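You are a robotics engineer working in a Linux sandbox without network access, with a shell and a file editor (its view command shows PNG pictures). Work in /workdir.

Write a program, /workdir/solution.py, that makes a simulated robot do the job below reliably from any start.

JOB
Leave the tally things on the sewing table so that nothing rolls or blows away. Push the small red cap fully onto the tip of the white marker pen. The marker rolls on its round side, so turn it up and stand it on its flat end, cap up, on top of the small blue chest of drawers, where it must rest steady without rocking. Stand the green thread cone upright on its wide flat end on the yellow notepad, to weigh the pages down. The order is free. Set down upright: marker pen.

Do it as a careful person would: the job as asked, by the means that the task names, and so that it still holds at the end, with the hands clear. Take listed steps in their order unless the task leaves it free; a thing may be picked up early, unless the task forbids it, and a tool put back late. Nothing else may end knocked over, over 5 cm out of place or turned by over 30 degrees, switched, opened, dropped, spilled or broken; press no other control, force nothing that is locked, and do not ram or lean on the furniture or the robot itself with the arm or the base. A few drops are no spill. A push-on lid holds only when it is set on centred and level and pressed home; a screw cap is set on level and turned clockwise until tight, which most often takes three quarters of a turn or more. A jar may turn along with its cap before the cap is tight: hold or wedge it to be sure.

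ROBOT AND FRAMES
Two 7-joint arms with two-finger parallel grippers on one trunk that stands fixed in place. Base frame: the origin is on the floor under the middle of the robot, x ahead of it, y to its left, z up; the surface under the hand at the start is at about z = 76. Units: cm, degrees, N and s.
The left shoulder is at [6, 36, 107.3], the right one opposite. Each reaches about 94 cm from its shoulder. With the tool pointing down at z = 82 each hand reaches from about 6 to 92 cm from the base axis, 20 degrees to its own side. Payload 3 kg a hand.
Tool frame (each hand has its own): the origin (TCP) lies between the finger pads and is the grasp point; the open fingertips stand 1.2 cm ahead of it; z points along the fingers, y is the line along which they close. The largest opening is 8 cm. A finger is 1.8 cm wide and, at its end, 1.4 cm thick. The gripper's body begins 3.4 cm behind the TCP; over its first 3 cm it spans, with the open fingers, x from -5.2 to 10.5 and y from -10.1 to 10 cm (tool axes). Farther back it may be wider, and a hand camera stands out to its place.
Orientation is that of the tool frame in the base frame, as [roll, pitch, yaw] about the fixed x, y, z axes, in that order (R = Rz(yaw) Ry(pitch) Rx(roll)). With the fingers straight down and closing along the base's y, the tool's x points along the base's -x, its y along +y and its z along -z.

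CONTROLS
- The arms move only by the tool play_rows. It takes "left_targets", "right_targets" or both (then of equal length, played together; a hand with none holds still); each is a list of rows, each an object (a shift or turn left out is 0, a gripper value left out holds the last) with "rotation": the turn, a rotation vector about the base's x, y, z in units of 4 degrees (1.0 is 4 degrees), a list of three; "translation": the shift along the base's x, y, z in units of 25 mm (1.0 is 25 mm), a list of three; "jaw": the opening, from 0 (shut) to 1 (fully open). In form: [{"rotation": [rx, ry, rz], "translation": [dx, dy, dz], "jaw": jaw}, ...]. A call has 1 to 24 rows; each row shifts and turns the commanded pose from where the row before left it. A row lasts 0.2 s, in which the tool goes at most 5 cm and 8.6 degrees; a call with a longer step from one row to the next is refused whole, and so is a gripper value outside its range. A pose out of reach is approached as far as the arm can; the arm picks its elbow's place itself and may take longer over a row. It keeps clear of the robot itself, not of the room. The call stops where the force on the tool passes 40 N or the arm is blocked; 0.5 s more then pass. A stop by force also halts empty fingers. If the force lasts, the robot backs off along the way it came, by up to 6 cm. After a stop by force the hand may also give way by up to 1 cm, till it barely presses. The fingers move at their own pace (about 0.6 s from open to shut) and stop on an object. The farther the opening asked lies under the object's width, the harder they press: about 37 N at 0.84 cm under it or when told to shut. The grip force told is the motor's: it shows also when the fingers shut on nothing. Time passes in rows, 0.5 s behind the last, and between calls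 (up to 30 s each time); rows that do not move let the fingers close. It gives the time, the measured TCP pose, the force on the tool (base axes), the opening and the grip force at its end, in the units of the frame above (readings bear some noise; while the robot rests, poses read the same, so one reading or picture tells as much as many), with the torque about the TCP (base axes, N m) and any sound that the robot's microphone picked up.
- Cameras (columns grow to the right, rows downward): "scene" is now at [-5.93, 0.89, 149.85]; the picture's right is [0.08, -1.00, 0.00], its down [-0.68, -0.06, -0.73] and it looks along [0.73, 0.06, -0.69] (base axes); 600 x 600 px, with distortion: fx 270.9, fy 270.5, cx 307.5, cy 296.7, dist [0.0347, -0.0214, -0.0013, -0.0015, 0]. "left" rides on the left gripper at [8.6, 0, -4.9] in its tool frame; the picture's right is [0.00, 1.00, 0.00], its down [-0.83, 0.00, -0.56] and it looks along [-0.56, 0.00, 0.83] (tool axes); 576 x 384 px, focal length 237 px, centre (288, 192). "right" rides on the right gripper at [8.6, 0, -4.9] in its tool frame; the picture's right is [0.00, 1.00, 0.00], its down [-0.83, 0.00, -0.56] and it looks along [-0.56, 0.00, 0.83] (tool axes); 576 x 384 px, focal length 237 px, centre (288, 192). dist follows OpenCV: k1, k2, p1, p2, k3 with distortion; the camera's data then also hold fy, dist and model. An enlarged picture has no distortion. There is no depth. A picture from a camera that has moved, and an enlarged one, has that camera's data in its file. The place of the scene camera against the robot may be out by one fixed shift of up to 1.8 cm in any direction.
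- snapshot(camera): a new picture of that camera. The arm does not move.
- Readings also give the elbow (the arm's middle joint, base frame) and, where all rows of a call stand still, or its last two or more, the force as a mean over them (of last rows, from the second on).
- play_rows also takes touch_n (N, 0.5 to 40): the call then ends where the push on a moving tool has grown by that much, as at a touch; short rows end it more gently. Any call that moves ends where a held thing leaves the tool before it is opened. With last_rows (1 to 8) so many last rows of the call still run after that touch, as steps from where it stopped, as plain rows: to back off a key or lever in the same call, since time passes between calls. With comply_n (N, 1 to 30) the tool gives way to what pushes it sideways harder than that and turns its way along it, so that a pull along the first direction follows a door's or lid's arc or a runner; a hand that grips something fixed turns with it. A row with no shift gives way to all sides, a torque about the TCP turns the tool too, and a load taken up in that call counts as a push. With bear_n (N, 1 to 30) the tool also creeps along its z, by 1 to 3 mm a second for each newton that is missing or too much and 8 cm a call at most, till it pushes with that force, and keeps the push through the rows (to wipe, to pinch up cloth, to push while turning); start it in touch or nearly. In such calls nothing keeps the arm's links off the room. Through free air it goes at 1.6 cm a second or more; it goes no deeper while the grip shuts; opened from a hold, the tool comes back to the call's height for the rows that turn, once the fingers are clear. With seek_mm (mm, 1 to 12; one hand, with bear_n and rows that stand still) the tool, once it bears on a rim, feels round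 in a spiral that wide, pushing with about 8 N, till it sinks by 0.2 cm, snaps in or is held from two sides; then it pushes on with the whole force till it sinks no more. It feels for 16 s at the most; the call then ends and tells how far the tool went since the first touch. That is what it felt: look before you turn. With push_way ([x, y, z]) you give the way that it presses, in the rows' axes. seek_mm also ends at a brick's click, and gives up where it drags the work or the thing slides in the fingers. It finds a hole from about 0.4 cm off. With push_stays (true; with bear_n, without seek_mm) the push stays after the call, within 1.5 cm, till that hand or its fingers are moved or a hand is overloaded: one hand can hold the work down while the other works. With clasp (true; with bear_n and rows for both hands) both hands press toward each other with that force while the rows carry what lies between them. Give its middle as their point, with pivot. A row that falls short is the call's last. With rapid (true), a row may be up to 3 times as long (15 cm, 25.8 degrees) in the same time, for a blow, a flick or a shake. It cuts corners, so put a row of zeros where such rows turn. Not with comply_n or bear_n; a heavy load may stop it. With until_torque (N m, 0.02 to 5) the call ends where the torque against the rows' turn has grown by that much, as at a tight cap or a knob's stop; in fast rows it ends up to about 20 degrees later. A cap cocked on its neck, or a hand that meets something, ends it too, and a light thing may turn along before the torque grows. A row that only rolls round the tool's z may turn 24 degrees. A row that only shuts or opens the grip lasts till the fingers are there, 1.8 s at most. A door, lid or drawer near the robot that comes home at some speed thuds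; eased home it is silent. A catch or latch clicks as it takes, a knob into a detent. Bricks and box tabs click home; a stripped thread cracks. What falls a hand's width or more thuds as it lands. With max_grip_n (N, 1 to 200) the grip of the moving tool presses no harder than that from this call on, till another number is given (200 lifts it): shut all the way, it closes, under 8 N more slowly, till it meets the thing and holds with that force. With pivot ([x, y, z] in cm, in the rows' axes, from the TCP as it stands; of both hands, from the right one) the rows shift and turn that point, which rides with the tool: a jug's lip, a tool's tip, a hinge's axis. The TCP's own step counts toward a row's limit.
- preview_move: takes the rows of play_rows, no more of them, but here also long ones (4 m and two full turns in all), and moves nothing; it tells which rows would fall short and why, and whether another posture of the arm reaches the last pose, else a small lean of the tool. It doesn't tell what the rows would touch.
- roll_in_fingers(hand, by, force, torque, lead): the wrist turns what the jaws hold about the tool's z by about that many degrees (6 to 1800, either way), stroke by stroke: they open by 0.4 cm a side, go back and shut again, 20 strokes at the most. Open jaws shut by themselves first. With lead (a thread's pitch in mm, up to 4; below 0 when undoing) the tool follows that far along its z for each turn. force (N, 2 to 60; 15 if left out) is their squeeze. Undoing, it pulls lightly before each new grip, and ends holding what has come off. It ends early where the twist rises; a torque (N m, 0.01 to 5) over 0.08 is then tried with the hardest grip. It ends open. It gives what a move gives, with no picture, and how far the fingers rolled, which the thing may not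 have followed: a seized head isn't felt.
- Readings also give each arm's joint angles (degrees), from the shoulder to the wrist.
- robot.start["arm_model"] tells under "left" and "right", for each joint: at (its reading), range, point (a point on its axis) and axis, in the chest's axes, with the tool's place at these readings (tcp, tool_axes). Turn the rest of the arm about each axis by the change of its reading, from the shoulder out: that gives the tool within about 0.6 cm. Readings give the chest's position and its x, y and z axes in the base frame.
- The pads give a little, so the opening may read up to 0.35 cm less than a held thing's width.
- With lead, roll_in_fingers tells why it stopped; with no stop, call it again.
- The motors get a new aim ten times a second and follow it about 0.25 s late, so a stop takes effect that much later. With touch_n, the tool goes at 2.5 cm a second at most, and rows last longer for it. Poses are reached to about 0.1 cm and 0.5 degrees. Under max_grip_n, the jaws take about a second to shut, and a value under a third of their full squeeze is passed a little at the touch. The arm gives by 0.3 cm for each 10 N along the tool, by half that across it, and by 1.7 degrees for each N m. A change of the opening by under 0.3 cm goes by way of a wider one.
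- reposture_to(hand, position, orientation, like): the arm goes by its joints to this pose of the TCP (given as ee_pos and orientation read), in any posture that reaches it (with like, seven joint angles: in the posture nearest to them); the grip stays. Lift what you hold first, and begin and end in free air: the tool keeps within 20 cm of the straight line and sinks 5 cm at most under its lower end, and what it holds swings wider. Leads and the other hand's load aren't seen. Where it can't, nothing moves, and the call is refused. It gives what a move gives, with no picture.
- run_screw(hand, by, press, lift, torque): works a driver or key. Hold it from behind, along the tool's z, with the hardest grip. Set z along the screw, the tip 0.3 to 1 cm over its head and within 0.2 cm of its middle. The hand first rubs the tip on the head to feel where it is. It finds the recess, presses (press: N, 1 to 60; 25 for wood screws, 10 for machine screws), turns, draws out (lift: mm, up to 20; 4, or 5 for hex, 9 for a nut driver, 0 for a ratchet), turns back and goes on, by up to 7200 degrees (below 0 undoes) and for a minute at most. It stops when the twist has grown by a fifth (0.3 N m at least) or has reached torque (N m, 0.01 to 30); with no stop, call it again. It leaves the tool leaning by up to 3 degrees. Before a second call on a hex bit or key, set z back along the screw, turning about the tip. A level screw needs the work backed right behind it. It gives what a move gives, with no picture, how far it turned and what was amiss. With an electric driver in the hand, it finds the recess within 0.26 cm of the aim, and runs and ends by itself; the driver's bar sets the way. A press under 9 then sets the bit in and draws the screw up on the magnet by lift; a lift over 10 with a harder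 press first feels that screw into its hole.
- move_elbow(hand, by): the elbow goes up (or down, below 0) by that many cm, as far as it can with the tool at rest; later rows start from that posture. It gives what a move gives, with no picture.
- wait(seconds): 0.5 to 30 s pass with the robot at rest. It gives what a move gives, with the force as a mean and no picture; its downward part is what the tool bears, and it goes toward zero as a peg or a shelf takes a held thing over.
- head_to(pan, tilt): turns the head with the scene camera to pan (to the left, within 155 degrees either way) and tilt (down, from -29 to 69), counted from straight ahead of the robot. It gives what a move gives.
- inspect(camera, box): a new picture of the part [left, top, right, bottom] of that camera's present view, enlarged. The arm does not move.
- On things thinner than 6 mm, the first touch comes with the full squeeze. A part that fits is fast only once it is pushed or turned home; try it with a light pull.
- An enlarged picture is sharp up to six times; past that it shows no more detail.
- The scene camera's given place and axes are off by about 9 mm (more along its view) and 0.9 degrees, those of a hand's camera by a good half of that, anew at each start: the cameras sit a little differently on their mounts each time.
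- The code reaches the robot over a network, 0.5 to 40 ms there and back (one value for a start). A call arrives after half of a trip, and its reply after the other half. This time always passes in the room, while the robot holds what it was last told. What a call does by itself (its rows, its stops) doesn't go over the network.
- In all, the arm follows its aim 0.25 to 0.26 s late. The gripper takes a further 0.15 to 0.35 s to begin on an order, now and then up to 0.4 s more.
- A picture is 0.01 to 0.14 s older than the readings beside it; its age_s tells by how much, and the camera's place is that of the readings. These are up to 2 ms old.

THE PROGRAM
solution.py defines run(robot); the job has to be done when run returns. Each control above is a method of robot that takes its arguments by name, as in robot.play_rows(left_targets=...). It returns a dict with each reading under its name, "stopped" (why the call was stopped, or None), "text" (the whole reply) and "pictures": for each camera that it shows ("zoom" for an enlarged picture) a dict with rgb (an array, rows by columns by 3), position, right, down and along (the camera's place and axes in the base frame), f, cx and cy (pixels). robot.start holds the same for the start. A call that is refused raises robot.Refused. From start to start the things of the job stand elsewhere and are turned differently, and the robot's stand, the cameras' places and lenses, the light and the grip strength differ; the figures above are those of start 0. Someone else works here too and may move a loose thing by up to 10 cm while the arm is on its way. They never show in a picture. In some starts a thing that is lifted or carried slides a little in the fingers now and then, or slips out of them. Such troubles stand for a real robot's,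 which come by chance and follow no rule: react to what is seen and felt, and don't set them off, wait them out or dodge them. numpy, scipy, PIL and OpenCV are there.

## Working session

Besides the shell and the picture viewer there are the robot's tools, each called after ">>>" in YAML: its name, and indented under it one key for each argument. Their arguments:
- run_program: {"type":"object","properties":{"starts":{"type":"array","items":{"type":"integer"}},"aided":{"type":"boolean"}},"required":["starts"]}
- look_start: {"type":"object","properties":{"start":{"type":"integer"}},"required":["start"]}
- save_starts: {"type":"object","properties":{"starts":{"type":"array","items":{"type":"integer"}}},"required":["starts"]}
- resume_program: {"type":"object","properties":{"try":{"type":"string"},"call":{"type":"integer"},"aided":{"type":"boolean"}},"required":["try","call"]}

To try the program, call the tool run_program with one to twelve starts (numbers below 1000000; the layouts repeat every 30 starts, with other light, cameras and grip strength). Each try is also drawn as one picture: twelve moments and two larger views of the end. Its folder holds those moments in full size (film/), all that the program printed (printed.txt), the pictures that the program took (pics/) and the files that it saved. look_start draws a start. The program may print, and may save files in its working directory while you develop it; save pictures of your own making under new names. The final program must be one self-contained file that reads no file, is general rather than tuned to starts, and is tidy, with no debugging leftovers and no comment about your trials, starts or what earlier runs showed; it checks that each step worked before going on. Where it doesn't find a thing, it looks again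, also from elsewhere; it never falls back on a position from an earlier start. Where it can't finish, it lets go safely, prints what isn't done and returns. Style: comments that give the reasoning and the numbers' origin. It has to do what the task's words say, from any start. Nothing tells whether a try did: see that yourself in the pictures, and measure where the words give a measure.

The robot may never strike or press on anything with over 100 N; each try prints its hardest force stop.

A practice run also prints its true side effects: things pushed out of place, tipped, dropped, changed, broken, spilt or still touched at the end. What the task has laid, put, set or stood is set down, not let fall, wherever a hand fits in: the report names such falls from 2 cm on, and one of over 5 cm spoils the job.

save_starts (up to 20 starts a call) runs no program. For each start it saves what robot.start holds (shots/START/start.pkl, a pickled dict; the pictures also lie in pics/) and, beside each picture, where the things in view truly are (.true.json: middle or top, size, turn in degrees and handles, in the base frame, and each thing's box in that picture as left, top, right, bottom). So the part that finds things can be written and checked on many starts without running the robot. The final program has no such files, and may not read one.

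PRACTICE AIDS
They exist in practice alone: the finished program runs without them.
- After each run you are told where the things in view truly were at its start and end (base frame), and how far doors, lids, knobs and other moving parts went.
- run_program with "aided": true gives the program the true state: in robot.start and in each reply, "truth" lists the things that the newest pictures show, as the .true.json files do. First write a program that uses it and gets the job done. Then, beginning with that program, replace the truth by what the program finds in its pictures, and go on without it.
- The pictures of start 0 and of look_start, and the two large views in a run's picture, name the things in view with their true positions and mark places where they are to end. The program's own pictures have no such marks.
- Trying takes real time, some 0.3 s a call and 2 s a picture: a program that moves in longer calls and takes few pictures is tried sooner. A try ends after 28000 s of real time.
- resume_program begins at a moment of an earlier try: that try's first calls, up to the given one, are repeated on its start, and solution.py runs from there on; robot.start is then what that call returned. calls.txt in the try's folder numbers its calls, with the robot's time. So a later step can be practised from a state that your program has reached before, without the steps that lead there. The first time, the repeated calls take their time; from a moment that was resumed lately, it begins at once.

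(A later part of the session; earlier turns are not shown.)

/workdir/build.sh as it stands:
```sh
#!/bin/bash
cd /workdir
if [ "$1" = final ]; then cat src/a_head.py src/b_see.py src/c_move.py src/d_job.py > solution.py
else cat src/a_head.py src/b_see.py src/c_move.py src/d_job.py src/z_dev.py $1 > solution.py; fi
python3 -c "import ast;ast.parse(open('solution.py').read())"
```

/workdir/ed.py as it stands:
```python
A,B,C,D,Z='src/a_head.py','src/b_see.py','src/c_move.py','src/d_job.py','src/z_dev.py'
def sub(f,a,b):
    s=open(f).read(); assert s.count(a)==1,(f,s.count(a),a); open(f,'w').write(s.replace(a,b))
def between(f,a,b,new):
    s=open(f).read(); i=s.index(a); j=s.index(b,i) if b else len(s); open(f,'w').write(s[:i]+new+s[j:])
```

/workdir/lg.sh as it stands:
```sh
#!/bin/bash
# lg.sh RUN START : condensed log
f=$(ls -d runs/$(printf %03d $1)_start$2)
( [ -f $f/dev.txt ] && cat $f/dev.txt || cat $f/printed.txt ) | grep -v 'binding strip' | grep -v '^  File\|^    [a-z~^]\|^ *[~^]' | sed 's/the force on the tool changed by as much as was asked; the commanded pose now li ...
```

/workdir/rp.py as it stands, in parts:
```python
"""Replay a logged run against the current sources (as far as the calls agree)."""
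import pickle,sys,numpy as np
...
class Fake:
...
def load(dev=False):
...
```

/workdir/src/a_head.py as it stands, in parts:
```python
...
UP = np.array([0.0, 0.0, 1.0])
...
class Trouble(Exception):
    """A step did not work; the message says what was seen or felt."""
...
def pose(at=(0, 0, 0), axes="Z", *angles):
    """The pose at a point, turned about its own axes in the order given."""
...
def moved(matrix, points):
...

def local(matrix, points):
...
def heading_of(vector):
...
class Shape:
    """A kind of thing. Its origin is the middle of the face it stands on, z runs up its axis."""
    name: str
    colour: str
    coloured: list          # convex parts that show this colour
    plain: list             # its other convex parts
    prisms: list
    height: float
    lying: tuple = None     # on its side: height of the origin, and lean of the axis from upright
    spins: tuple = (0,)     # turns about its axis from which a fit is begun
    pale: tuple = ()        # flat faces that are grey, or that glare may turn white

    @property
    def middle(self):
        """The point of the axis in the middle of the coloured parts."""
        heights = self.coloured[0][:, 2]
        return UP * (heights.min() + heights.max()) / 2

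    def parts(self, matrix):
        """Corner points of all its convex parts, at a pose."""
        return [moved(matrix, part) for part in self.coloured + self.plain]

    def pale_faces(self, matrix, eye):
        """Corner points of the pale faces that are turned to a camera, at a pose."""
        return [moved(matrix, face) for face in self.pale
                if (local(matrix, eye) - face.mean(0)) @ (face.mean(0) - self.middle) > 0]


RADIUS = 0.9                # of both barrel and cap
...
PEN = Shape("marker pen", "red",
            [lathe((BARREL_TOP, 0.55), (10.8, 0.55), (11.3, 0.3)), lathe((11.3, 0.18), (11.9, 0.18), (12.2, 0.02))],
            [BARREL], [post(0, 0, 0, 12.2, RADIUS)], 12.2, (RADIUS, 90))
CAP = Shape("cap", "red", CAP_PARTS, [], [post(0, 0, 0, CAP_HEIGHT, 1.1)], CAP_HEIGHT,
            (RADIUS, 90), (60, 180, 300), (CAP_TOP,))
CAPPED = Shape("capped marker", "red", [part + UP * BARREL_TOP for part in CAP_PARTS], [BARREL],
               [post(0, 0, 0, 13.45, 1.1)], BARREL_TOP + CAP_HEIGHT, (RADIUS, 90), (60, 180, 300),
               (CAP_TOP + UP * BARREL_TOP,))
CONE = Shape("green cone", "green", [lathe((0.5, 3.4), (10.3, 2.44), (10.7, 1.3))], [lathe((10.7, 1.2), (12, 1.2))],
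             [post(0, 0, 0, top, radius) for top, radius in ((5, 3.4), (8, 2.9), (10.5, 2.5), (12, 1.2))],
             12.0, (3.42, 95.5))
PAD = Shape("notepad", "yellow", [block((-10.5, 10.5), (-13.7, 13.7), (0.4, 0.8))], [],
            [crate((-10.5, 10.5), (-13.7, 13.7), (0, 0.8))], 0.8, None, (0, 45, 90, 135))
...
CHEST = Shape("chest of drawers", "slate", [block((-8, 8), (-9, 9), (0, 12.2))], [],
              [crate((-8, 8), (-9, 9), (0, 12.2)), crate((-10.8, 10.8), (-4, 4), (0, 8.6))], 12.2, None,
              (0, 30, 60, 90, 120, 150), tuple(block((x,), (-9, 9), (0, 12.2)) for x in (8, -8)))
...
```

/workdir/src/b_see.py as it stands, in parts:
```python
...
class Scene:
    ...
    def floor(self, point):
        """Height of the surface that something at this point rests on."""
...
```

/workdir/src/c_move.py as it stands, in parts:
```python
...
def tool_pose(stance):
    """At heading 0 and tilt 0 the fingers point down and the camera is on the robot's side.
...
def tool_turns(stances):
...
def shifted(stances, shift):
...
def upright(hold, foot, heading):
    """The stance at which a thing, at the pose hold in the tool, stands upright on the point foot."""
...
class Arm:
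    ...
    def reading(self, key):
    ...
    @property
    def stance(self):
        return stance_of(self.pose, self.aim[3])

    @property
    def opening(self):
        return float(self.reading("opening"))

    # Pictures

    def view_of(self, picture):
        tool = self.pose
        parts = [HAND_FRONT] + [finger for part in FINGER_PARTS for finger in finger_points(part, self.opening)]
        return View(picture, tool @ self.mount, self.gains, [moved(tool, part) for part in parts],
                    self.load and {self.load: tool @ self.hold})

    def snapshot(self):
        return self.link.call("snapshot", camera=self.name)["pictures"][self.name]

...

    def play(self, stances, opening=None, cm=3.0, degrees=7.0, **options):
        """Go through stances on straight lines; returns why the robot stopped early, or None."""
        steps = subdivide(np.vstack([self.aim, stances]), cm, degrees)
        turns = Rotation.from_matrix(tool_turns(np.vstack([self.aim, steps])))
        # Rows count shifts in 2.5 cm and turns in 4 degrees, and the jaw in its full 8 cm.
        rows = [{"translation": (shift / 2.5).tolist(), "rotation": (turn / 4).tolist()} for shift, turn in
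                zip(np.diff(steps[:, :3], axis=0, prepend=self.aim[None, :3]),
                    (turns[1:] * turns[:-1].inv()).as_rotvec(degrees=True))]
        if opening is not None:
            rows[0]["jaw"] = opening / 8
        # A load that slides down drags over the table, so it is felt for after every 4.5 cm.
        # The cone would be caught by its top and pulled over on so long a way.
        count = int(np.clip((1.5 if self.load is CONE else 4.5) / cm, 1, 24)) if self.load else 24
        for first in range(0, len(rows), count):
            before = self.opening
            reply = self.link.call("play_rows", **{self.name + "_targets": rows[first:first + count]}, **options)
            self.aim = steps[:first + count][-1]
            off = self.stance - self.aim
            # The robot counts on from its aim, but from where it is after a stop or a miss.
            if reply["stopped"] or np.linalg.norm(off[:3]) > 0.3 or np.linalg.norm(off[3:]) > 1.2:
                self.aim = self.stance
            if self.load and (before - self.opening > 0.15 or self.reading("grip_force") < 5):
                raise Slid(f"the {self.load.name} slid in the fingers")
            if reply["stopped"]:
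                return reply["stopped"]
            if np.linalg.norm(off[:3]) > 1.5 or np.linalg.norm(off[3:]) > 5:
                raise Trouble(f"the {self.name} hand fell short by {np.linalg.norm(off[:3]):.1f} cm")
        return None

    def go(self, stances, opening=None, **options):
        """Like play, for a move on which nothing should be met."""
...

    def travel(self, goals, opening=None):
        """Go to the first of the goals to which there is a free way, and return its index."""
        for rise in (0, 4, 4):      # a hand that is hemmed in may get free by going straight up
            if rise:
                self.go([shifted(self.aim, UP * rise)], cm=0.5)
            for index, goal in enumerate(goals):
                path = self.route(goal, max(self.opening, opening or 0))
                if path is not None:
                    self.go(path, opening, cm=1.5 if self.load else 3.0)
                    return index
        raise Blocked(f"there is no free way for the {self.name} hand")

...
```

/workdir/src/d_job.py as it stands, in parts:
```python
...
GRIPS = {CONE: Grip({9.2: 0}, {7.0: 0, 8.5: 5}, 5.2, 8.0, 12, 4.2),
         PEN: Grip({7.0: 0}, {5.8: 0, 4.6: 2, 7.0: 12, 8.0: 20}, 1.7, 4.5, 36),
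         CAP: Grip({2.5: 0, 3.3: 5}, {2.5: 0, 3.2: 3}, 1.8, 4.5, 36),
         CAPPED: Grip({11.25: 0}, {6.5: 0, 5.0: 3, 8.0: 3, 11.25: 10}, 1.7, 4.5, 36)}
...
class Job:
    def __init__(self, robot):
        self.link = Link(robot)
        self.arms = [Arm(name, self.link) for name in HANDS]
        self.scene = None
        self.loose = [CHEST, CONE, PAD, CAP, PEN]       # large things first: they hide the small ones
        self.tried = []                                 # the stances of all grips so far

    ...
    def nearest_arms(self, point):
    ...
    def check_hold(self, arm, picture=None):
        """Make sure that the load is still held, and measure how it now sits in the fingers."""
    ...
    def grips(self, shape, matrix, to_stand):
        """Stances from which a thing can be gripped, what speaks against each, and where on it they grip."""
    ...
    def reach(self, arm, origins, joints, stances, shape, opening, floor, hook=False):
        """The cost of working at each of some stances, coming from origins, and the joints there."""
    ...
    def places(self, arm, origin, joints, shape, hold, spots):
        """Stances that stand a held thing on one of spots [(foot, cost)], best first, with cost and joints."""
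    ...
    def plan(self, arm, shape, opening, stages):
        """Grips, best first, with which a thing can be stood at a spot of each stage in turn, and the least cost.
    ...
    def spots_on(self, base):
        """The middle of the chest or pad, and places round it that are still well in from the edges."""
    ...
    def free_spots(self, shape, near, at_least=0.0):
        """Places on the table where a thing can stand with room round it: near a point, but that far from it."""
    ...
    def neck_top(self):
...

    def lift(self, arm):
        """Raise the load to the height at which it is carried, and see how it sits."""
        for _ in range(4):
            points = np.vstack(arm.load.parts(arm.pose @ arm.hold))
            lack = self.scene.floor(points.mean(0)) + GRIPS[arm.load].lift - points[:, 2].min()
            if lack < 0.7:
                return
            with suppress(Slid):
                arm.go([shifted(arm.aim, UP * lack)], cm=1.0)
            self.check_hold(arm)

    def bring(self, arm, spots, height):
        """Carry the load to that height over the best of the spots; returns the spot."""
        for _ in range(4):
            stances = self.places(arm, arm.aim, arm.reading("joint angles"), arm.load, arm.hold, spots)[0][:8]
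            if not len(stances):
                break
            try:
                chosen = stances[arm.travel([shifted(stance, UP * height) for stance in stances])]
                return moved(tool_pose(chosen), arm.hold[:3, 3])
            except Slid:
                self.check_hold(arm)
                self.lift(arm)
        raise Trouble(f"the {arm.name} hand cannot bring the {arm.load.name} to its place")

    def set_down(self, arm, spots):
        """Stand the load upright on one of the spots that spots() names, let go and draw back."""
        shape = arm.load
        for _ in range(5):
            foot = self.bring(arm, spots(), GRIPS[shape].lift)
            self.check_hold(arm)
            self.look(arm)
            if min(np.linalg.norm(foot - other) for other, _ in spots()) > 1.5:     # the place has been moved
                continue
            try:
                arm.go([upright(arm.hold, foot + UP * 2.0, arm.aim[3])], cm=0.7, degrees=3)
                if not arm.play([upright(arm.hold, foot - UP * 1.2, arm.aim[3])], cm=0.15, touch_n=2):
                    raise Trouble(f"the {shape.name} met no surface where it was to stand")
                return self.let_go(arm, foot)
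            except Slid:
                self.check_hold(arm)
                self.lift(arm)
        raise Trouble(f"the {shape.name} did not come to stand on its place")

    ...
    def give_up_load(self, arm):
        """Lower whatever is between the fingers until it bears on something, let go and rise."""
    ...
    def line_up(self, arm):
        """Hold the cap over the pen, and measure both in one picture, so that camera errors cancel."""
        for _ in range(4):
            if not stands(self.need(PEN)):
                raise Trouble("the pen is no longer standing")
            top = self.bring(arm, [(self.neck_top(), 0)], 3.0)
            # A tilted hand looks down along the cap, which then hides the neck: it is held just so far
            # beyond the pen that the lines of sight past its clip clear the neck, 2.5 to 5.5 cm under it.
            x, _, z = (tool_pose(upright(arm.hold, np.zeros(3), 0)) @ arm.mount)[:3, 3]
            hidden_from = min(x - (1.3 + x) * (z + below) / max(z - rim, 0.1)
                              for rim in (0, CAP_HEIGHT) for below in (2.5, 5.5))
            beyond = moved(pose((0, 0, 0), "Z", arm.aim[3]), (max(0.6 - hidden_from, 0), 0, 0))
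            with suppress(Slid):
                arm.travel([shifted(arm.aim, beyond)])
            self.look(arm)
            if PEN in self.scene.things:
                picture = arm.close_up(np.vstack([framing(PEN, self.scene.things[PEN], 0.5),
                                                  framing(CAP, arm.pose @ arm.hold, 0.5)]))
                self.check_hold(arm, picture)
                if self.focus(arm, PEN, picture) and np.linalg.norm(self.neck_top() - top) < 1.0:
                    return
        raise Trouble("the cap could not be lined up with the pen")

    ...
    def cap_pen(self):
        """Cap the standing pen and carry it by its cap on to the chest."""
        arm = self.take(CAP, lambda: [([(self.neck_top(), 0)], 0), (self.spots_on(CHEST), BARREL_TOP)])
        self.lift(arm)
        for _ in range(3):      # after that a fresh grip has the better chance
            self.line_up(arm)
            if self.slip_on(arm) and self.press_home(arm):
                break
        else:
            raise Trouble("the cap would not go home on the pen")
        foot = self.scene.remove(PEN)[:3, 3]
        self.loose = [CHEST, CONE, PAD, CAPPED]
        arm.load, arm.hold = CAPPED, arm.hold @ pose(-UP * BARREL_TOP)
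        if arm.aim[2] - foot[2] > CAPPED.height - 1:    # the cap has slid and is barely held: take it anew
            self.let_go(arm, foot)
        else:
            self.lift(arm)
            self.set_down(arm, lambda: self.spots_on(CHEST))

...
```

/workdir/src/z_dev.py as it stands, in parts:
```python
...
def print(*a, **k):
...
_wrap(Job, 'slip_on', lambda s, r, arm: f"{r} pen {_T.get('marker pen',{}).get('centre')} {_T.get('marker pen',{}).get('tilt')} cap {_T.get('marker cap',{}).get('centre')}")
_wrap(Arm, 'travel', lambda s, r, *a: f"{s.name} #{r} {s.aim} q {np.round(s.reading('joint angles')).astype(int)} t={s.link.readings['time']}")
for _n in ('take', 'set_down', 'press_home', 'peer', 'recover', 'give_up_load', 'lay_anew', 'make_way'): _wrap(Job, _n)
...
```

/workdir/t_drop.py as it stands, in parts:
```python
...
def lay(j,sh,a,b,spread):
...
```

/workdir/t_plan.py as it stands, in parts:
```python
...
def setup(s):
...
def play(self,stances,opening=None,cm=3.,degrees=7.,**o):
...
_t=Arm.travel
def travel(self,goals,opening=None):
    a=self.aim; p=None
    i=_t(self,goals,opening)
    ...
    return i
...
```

```bash
cd /workdir; ./lg.sh 32 80 170 | sed -n '18,75p'; ls runs | tail -5
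```

```text
 #32 give_up_load 1.4s 
#32 recover 1.4s 
 #32 plan 2.7s right green cone [(-90, 60), (-75, 60), (-105, 60), (-120, 60), (-60, 60), (-90, 75)] 3
 #33 travel 0.0s right #0 [ 67.82 -21.86 91. -90. 0. 60. ] q [ -3 32 2 106 67 68 46] t=55.0
 #34 look 1.1s right chest [ 0.17 -0.06] | notep [-0.77 -0.03] | cap [ 0.16 -0.09 0.05] | marke [ 0. -0.11]L | green [0.02 0.]
 #35 focus 0.4s green cone True [ 0.01 -0.03] tilt 0.0/0 at [67.8, -15.8, 82.0]
 #35 plan 3.4s right green cone [(-90, 60), (-105, 60), (-75, 60), (-120, 60), (-60, 60), (-90, 75)] 2
 #36 travel 0.1s right #0 [ 67.81 -21.9 88.7 -90. 0. 60. ] q [ -3 35 3 106 68 67 44] t=61.3
 #37 focus 0.4s green cone True [-0.06 -0.09] tilt 0.0/0 at [67.8, -15.8, 82.0]
 #39 focus 0.6s green cone True [0.02 0.06] tilt 0.0/0 at [67.8, -15.8, 82.0]
#41 take 8.7s 
#46 check_hold 1.1s green cone along 9.23 off [-0.03 0.06 -0.05] ang 60.3 -0.0 clipy 1.00 open 5.0 [ 0.04 0.03 -0.05] tilt 0.3/0 at [67.8, -15.7, 85.7]
 #66 travel 0.2s right #0 [ 91.23 -22.15 90.23 -135. -0.01 60.3 ] q [ 5 58 3 65 83 32 74] t=89.3
 #67 check_hold 1.0s green cone along 9.28 off [-0.03 0.06 -0.05] ang 60.7 -0.0 clipy 1.00 open 5.0 [-0.01 -0.04 -0.09] tilt 0.4/0 at [91.2, -22.1, 87.3]
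 #68 look 1.1s right chest [ 0.17 -0.06] | notep [-0.77 -0.03] | cap [ 0.16 -0.09 0.05] | marke [ 0. -0.11]L
 #72 STOP stopped in row 6 (right hand): TOUCH []
 #76 look 1.5s right chest [ 0.17 -0.06] | notep [-0.77 -0.03] | cap [ 0.16 -0.09 0.05] | marke [ 0. -0.11]L | green [-0.07 -0.13]
 #77 focus 0.5s green cone True [0.03 0.09] tilt 0.0/0 at [91.3, -22.1, 82.8]
#77 set_down 5.0s 
#78 travel 0.4s right #0 [ 58.19 -16.62 111.99 0. 0.] q [ 18 0 2 112 0 68 20] t=110.6
#79 look 2.2s right chest [ 0.17 -0.06] | notep [-0.77 -0.03] | cap [ 0.16 -0.09 0.05] | marke [ 0. -0.11]L | green [0.03 0.09]
 #79 plan 3.7s left marker pen [(35, -12), (35, -12), (35, -18), (35, -5), (35, -12), (35, -5)] 50
 #80 travel 0.1s left #0 [ 59.96 34.46 91. 34.57 0. -12. ] q [ 2 10 -1 136 -17 26 51] t=118.8
 #81 look 0.5s left chest [ 0.17 -0.06] | notep [-0.77 -0.03] | cap [ 0.16 -0.09 0.05] | marke [ 0. -0.11]L | green [0.03 0.09]
 #82 focus 0.5s marker pen True [ 0.01 -0.06] tilt 90.0/90 at [61.9, 35.9, 76.9]
 #82 plan 4.5s left marker pen [(35, -12), (35, -18), (35, -12), (35, -5), (35, -12), (35, -18)] 48
 #83 travel 0.0s left #0 [ 59.97 34.5 84.41 34.56 0. -12. ] q [ 4 19 -3 135 -21 17 56] t=125.8
 #84 focus 0.4s marker pen True [-0.01 -0.05] tilt 90.0/90 at [61.9, 35.9, 76.9]
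 #86 focus 0.4s marker pen True [-0.08 0.01] tilt 90.0/90 at [61.9, 35.9, 76.9]
#88 take 10.1s 
#90 check_hold 0.2s marker pen along 7.00 off [0.14 0.01 0.63] ang 77.6 0.6 clipy 0.05 open 1.62 [-0.06 -0.02 -0.04] tilt 89.7/90 at [61.8, 36.0, 79.5]
 #98 travel 0.3s left #0 [ 68.89 34.78 85.5 105. 0.61 77.55] q [-37 46 24 104 69 68 37] t=144.0
 #99 check_hold 0.8s marker pen along 7.18 off [ 0.15 -0.03 0.64] ang 76.6 0.2 clipy 0.03 open 1.64 [ 0.06 -0.01 -0.05] tilt 0.9/2 at [69.0, 34.3, 84.5]
 #100 look 1.1s left chest [ 0.17 -0.06] | notep [-0.77 -0.03] | cap [ 0.16 -0.09 0.05] | green [ 3.95 -8.85]
 #101 SLIP marker pen by [-1.96 -0.04 0.73] z [69.0, 34.0, 82.1] tilt 0 open 1.67 F 31.3 t=146.8
 #102 SLIP marker pen by [ 0.43 -0.02 -0.08] z [69.0, 34.0, 82.1] tilt 0 open 1.6 F 31.9 t=148.3
 #102 STOP stopped in row 5 (left hand): TOUCH []
 #106 look 1.3s left chest [ 0.17 -0.06] | notep [-0.77 -0.03] | cap [ 0.16 -0.09 0.05] | green [ 3.95 -8.85] | marke [0.15 0.15]
 #107 focus 0.4s marker pen True [0.1 0.01] tilt 0.0/0 at [68.9, 34.0, 82.1]
#107 set_down 4.5s 
 #107 plan 6.1s left cap [(-45, 15), (-60, 15), (-210, 15), (-45, 15), (-75, -12), (-45, -12)] 16
 #109 travel 0.4s left #0 [ 59.34 23.56 91. -45. 0. 15. ] q [-15 22 32 116 -21 60 -16] t=168.6
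 #110 look 0.5s left chest [ 0.17 -0.06] | notep [-0.77 -0.03] | cap [ 0.16 -0.09 0.05] | green [ 3.95 -8.85] | marke [0.1 0.01]
 #111 focus 1.1s cap True [0.04 0.09 0.05] tilt 0.0/0 at [58.0, 24.8, 78.3]
 #111 plan 6.9s left cap [(-45, 15), (-60, 15), (-210, 15), (-75, 0), (-30, 0), (-60, 15)] 14
 #112 travel 0.1s left #0 [ 59.22 23.74 85.26 -45. 0. 15. ] q [-14 28 30 117 -26 55 -12] t=178.6
 #113 focus 1.3s cap True [ 0.07 -0.05 0.05] tilt 0.0/0 at [58.0, 24.8, 78.3]
 #115 focus 1.5s cap True [0.04 0.08 0.05] tilt 0.0/0 at [58.0, 24.8, 78.3]
#117 take 17.9s 
#119 check_hold 1.2s cap along 2.43 off [-0.33 -0.02 -0.09] ang 15.1 0.1 clipy -0.22 open 1.69 [-0.08 0.1 0.05] tilt 0.3/0 at [58.2, 24.6, 80.9]
 #120 SLIP cap by [ 0.47 -0.09 2.64] z [60.6, 24.1, 78.4] tilt 2 open 1.63 F 31.8 t=193.4
#126 travel 1.2s left #0 [ 68.77 34.26 92.68 -45. 0.12 15.12] q [-19 32 27 98 -25 68 -26] t=200.2
#128 travel 0.0s left #0 [ 68.91 34.12 92.68 -45. 0.12 15.12] q [-18 32 27 97 -25 69 -26] t=202.1
#129 look 0.6s left chest [ 0.17 -0.06] | notep [-0.77 -0.03] | green [ 3.95 -8.85] | marke [-0. 0.11]
#130 check_hold 1.0s cap along 5.01 off [ 0.58 -0.05 0.13] ang 12.5 0.6 clipy -0.28 open 1.63 [-0.05 0.07 -0.01] tilt 2.8/2 at [68.4, 34.4, 90.1]
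#130 focus 0.0s marker pen False n/a
>> Setback: the marker pen is out of sight, and a search needs empty hands.
 #131 check_hold 1.4s cap along 5.04 off [ 0.55 -0.04 0.12] ang 12.7 1.0 clipy -0.37 open 1.63 [-0.04 0.02 -0.04] tilt 2.7/2 at [68.4, 34.4, 90.1]
032_start77
032_start78
032_start79
032_start80
032_start81
```

```bash
cd /workdir; pkill -f t_moved; cp -r src src_bak6; cat > e25.py <<'EOF'
from ed import *
sub(C,'''    def play(self, stances, opening=None, cm=3.0, degrees=7.0, **options):
        """Go through stances on straight lines; returns why the robot stopped early, or None."""
''','''    def play(self, stances, opening=None, cm=3.0, degrees=7.0, give=0.15, **options):
        """Go through stances on straight lines; returns why the robot stopped early, or None.

        A load counts as having slid when the opening changes by more than give.
        """
''')
sub(C,'''(before - self.opening > 0.15 or self.reading("grip_force") < 5)''','''(abs(self.opening - before) > give or self.reading("grip_force") < 5)''')
sub(C,'''    def travel(self, goals, opening=None):''','''    def travel(self, goals, opening=None, **options):''')
sub(C,'''self.go(path, opening, cm=1.5 if self.load else 3.0)''','''self.go(path, opening, cm=1.5 if self.load else 3.0, **options)''')
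sub(D,'''        self.scene = None
        self.loose''','''        self.scene = None
        self.loose''') 
sub(C,'''    # Pictures

''','''    @property
    def barely_holds(self):
        """Whether the load has slid so far that only its last 2 cm are between the fingers."""
        return -self.hold[:3, 3] @ self.hold[:3, 2] > self.load.height - 0.8

    # Pictures

''')
between(D,'    def lift(self, arm):','    def set_down(self','''    def lift(self, arm):
        """Raise the load to the height at which it is carried, and see how it sits."""
        shape = arm.load
        for _ in range(4):
            points = np.vstack(shape.parts(arm.pose @ arm.hold))
            lack = self.scene.floor(points.mean(0)) + GRIPS[shape].lift - points[:, 2].min()
            if lack < 0.7:
                return
            if arm.barely_holds:    # it is all but down, so a fresh grip is safer than to go on
                self.give_up_load(arm)
                raise Trouble(f"the {shape.name} slid to the fingertips")
            with suppress(Slid):
                arm.go([shifted(arm.aim, UP * lack)], cm=1.0)
            self.check_hold(arm)

    def bring(self, arm, spots, height):
        """Carry the load to that height over the best of the spots; returns the spot."""
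        # The cone tapers, but all that tells of a slide along cap or barrel is a twitch of the reading.
        give = 0.15 if arm.load is CONE else 0.025
        for _ in range(6):
            stances = self.places(arm, arm.aim, arm.reading("joint angles"), arm.load, arm.hold, spots)[0][:8]
            if not len(stances):
                break
            try:
                chosen = stances[arm.travel([shifted(stance, UP * height) for stance in stances], give=give)]
                return moved(tool_pose(chosen), arm.hold[:3, 3])
            except Slid:
                self.check_hold(arm)
                self.lift(arm)
        raise Trouble(f"the {arm.name} hand cannot bring the {arm.load.name} to its place")

''')
sub(D,'''            top = self.bring(arm, [(self.neck_top(), 0)], 3.0)
''','''            # It comes in so high that it would pass over the nib even if it had slid unnoticed.
            top = self.bring(arm, [(self.neck_top(), 0)], 4.3)
            self.check_hold(arm)
''')
sub(D,'''            beyond = moved(pose((0, 0, 0), "Z", arm.aim[3]), (max(0.6 - hidden_from, 0), 0, 0))
            with suppress(Slid):
                arm.travel([shifted(arm.aim, beyond)])
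''','''            mouth = moved(pose(top, "Z", arm.aim[3]), (max(0.6 - hidden_from, 0), 0, 3.0))
            with suppress(Slid):
                arm.travel([upright(arm.hold, mouth, arm.aim[3])])
''')
sub(D,'''        if arm.aim[2] - foot[2] > CAPPED.height - 1:    # the cap has slid and is barely held: take it anew
''','''        if arm.barely_holds:    # it is then taken anew
''')
sub(Z,"lambda s, r, *a: f\"{s.name} #{r}","lambda s, r, *a, **k: f\"{s.name} #{r}")
sub('t_plan.py','def travel(self,goals,opening=None):','def travel(self,goals,opening=None,**k):')
EOF
python3 e25.py && ./build.sh && grep -n "def recover" -A14 src/d_job.py; cat t_drop.py | head -40
```

```text
638:    def recover(self):
639-        """After trouble: stand what is still held on the table, or else let it go gently."""
640-        for arm in self.arms:
641-            shape = arm.load
642-            if shape:
643-                with suppress(Trouble):
644-                    self.check_hold(arm)
645-                    self.set_down(arm, lambda: self.free_spots(shape, arm.aim[:3]))
646-            if arm.load:
647-                with suppress(Trouble):
648-                    self.give_up_load(arm)
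649-
650-    def park(self, arm):
651-        """Take a hand back to a little over where it began, if there is a free way."""
652-        if np.linalg.norm((arm.aim - arm.home)[:2]) > 1:
"""feasibility of picking up dropped things"""
from t_plan import *
import collections
seed=int(sys.argv[1]); rng=np.random.default_rng(seed); out=collections.defaultdict(list)
def lay(j,sh,a,b,spread):
    sc=j.scene
    while True:
        p=a+(b-a)*rng.uniform()+np.r_[rng.normal(0,spread,2),0]; p[2]=95; fl=sc.floor(p)
        M=pose((p[0],p[1],fl+sh.lying[0]),'ZYZ',rng.uniform(0,360),sh.lying[1],rng.uniform(0,360))@pose(-UP*sh.height/2)
        pts=moved(M,np.outer(np.linspace(0,sh.height,7),UP))
        if not all(sc.from_edge(q)>1 for q in pts[2:5]): continue
        if min(pr.distance(local(X,pts)).min() for X,prs in sc.obstacles(skip=(sh,PAD)) for pr in prs)<sh.lying[0]-.05: continue
        if fl>80 and not sc.over(CHEST,p,1.5): continue
        return M
for s in range(seed,30,2):
  for kind in sys.argv[2:]:
    j=setup(s); th=j.scene.things; c0=th[CAP][:3,3]; mid=moved(th[PEN],PEN.middle); spot=j.free_spots(PEN,mid)[0][0]
    if kind=='pen': sh=PEN; th[PEN]=lay(j,PEN,moved(th[PEN],UP*6),spot,4); st=lambda:[(j.free_spots(PEN,mid),0)]
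    if kind=='cap': sh=CAP; th[PEN]=pose(spot); th[CAP]=lay(j,CAP,c0,spot,4); st=lambda:[([(j.neck_top(),0)],0)]
    if kind=='capped': sh=CAPPED; del th[PEN],th[CAP]; th[CAPPED]=lay(j,CAPPED,spot,th[CHEST][:3,3],5); st=lambda:[(j.spots_on(CHEST),0)]
    if kind=='cone': sh=CONE; th[CONE]=lay(j,CONE,th[CONE][:3,3],th[PAD][:3,3],4); st=lambda:[(j.spots_on(PAD),0)]
    p=moved(th[sh],sh.middle)
    full=any(len(j.plan(a,sh,st())) for a in j.nearest_arms(p))
    bare=full or any(len(j.plan(a,sh,[])) for a in j.nearest_arms(p))
    gap=CHEST.prisms[0].distance(local(th[CHEST],moved(th[sh],UP*sh.height/2)))
    out[kind].append('ok' if full else f"{s}:{'stage' if bare else 'GRIP'}({gap:.0f},z{p[2]:.0f})")
for k,v in out.items(): print(k,' '.join(v))
```

```bash
cd /workdir; export OMP_NUM_THREADS=1; cat > t_cap80.py <<'EOF'
from t_plan import *
np.set_printoptions(precision=1)
j=setup(20); th=j.scene.things
print('table',j.scene.table[:3,3]); print({s.name:(local(j.scene.table,M[:3,3]),round(heading_of(M[:3,0]))) for s,M in th.items()})
th[CONE]=pose(j.spots_on(PAD)[0][0]); th[PEN]=pose((68.9,34,76))
for h in (-13+90,-13-90,-13,167):
    th[CAP]=pose((63.9,9.6,76.9),'ZY',h,90)@pose(-UP*2.35)
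    for a in j.arms:
        print(h,a.name,j.plan(a,CAP,8.0,[]))
EOF
python3 t_cap80.py; (python3 t_drop3.py 4 cap > /tmp/d4 2>&1 &) ; timeout 560 python3 t_drop3.py 5 cap > /tmp/d5 2>&1; cat /tmp/d4 /tmp/d5
```

```text
table [52.  5. 76.]
{'marker pen': (array([15. , 34.3,  0.9]), -146), 'cap': (array([ 6., 20., -0.]), -90), 'chest of drawers': (array([27.1,  9.9,  0. ]), 84), 'green cone': (array([  4.1, -17.8,   0. ]), -30), 'notepad': (array([ 40. , -27.2,   0. ]), -85)}
77 left (array([], shape=(0, 6), dtype=float64), np.float64(inf))
77 right (array([], shape=(0, 6), dtype=float64), np.float64(inf))
-103 left (array([], shape=(0, 6), dtype=float64), np.float64(inf))
-103 right (array([], shape=(0, 6), dtype=float64), np.float64(inf))
-13 left (array([], shape=(0, 6), dtype=float64), np.float64(inf))
-13 right (array([], shape=(0, 6), dtype=float64), np.float64(inf))
167 left (array([], shape=(0, 6), dtype=float64), np.float64(inf))
167 right (array([], shape=(0, 6), dtype=float64), np.float64(inf))
cap 0 [0:FAILLLLL(gap12,[25, 14, 1],h-128) there is no free way for the left hand.]
cap 2 ok
cap 4 okL
cap 6 okL
cap 8 okL
cap 10 okL
cap 12 ok
cap 14 [14:FAILL(gap3,[8, 21, 1],h171) no hand can take the cap where it has to ]
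cap 16 okL
cap 18 ok
cap 1 okL
cap 3 ok
cap 5 ok
cap 7 ok
cap 9 ok
cap 11 [11:FAIL(gap3,[14, 26, 1],h-178) no hand can take the cap where it has to ]
cap 13 ok
cap 15 okL
cap 17 ok
cap 19 okL
cap 21 okL
cap 23 okLL
cap 25 ok
cap 27 okL
cap 29 ok
```

```bash
cd /workdir; pkill -f t_drop3; export OMP_NUM_THREADS=1; cat > t_off.py <<'EOF'
"""how many fallen things have no grip at all, and would an off-centre grip help"""
from t_plan import *
import collections
seed=int(sys.argv[1]); rng=np.random.default_rng(seed+500); out=collections.Counter()
exec(open('t_drop.py').read().split('out=collections.defaultdict(list)\n')[1].split('for s in range')[0])
def feas(j,sh,off,roll=0):
    M=j.scene.things[sh]; st,c,al=j.grips(sh,M,False)
    st=st[np.isfinite(c)]
    if off:
        y=tool_turns(st)[...,1]; ends=moved(M,[[0,0,0],[0,0,sh.height]])
        res=[]
        for sg in (1,-1):
            ask=np.abs(y@M[:3,2]); 
            ext=RADIUS*np.sqrt(1-np.minimum(ask,1)**2)+(np.abs(((ends[None]-st[:,None,:3])*y[:,None]).sum(2)).max(1) if sh is CAP else 0.9*ask/np.sqrt(1-ask**2)+RADIUS/np.sqrt(1-ask**2)-RADIUS*np.sqrt(1-ask**2))
            res.append(shifted(st,y*(sg*np.maximum(3.6-ext,0))[:,None]))
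        st=np.vstack(res)
    for a in j.nearest_arms(M[:3,3]):
        k=j.reach(a,a.aim,a.reading('joint angles'),st,sh,8.0,j.scene.floor(moved(M,sh.middle)))[0]
        if np.isfinite(k).any(): return int(np.isfinite(k).sum())
    return 0
for s in range(seed%2,30,2):
  j=setup(s); th0=dict(j.scene.things)
  for kind in sys.argv[2:]*4:
    j.scene.things=th=dict(th0); c0=th[CAP][:3,3]; mid=moved(th[PEN],PEN.middle); spot=j.free_spots(PEN,mid)[0][0]
    th[CONE]=pose(j.spots_on(PAD)[0][0])
    if kind=='cap': sh=CAP; th[PEN]=pose(spot); th[CAP]=lay(j,CAP,c0,spot,7)
    if kind=='capped': sh=CAPPED; del th[PEN],th[CAP]; th[CAPPED]=lay(j,CAPPED,spot,th[CHEST][:3,3],5)
    a=feas(j,sh,0); b=a or feas(j,sh,1); out[kind,'plain' if a else 'off' if b else 'none']+=1
    if not a: print(s,kind,b,local(j.scene.table,moved(th[sh],UP*sh.height/2)),flush=True)
print(out)
EOF
(timeout 570 python3 t_off.py 0 cap capped > /tmp/o0 2>&1 &) ; timeout 570 python3 t_off.py 1 cap capped > /tmp/o1 2>&1; sleep 5; cat /tmp/o0 /tmp/o1
```

```text
0 capped 0 [29. 16.  1.]
4 cap 0 [18. 29.  1.]
12 capped 4 [22. 17.  1.]
12 cap 0 [21. 15.  1.]
22 cap 4 [22. 28.  1.]
22 cap 0 [18. 28.  1.]
26 cap 0 [26. 25.  1.]
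28 capped 1 [27. 27.  1.]
Counter({('capped', 'plain'): 57, ('cap', 'plain'): 55, ('cap', 'none'): 4, ('capped', 'off'): 2, ('capped', 'none'): 1, ('cap', 'off'): 1})
1 cap 1 [17. 29.  1.]
7 cap 1 [21.  4.  1.]
11 cap 1 [22. 28.  1.]
15 cap 0 [18. 25.  1.]
15 cap 0 [18. 30.  1.]
23 cap 0 [10.  6.  1.]
Counter({('capped', 'plain'): 60, ('cap', 'plain'): 54, ('cap', 'off'): 3, ('cap', 'none'): 3})
```

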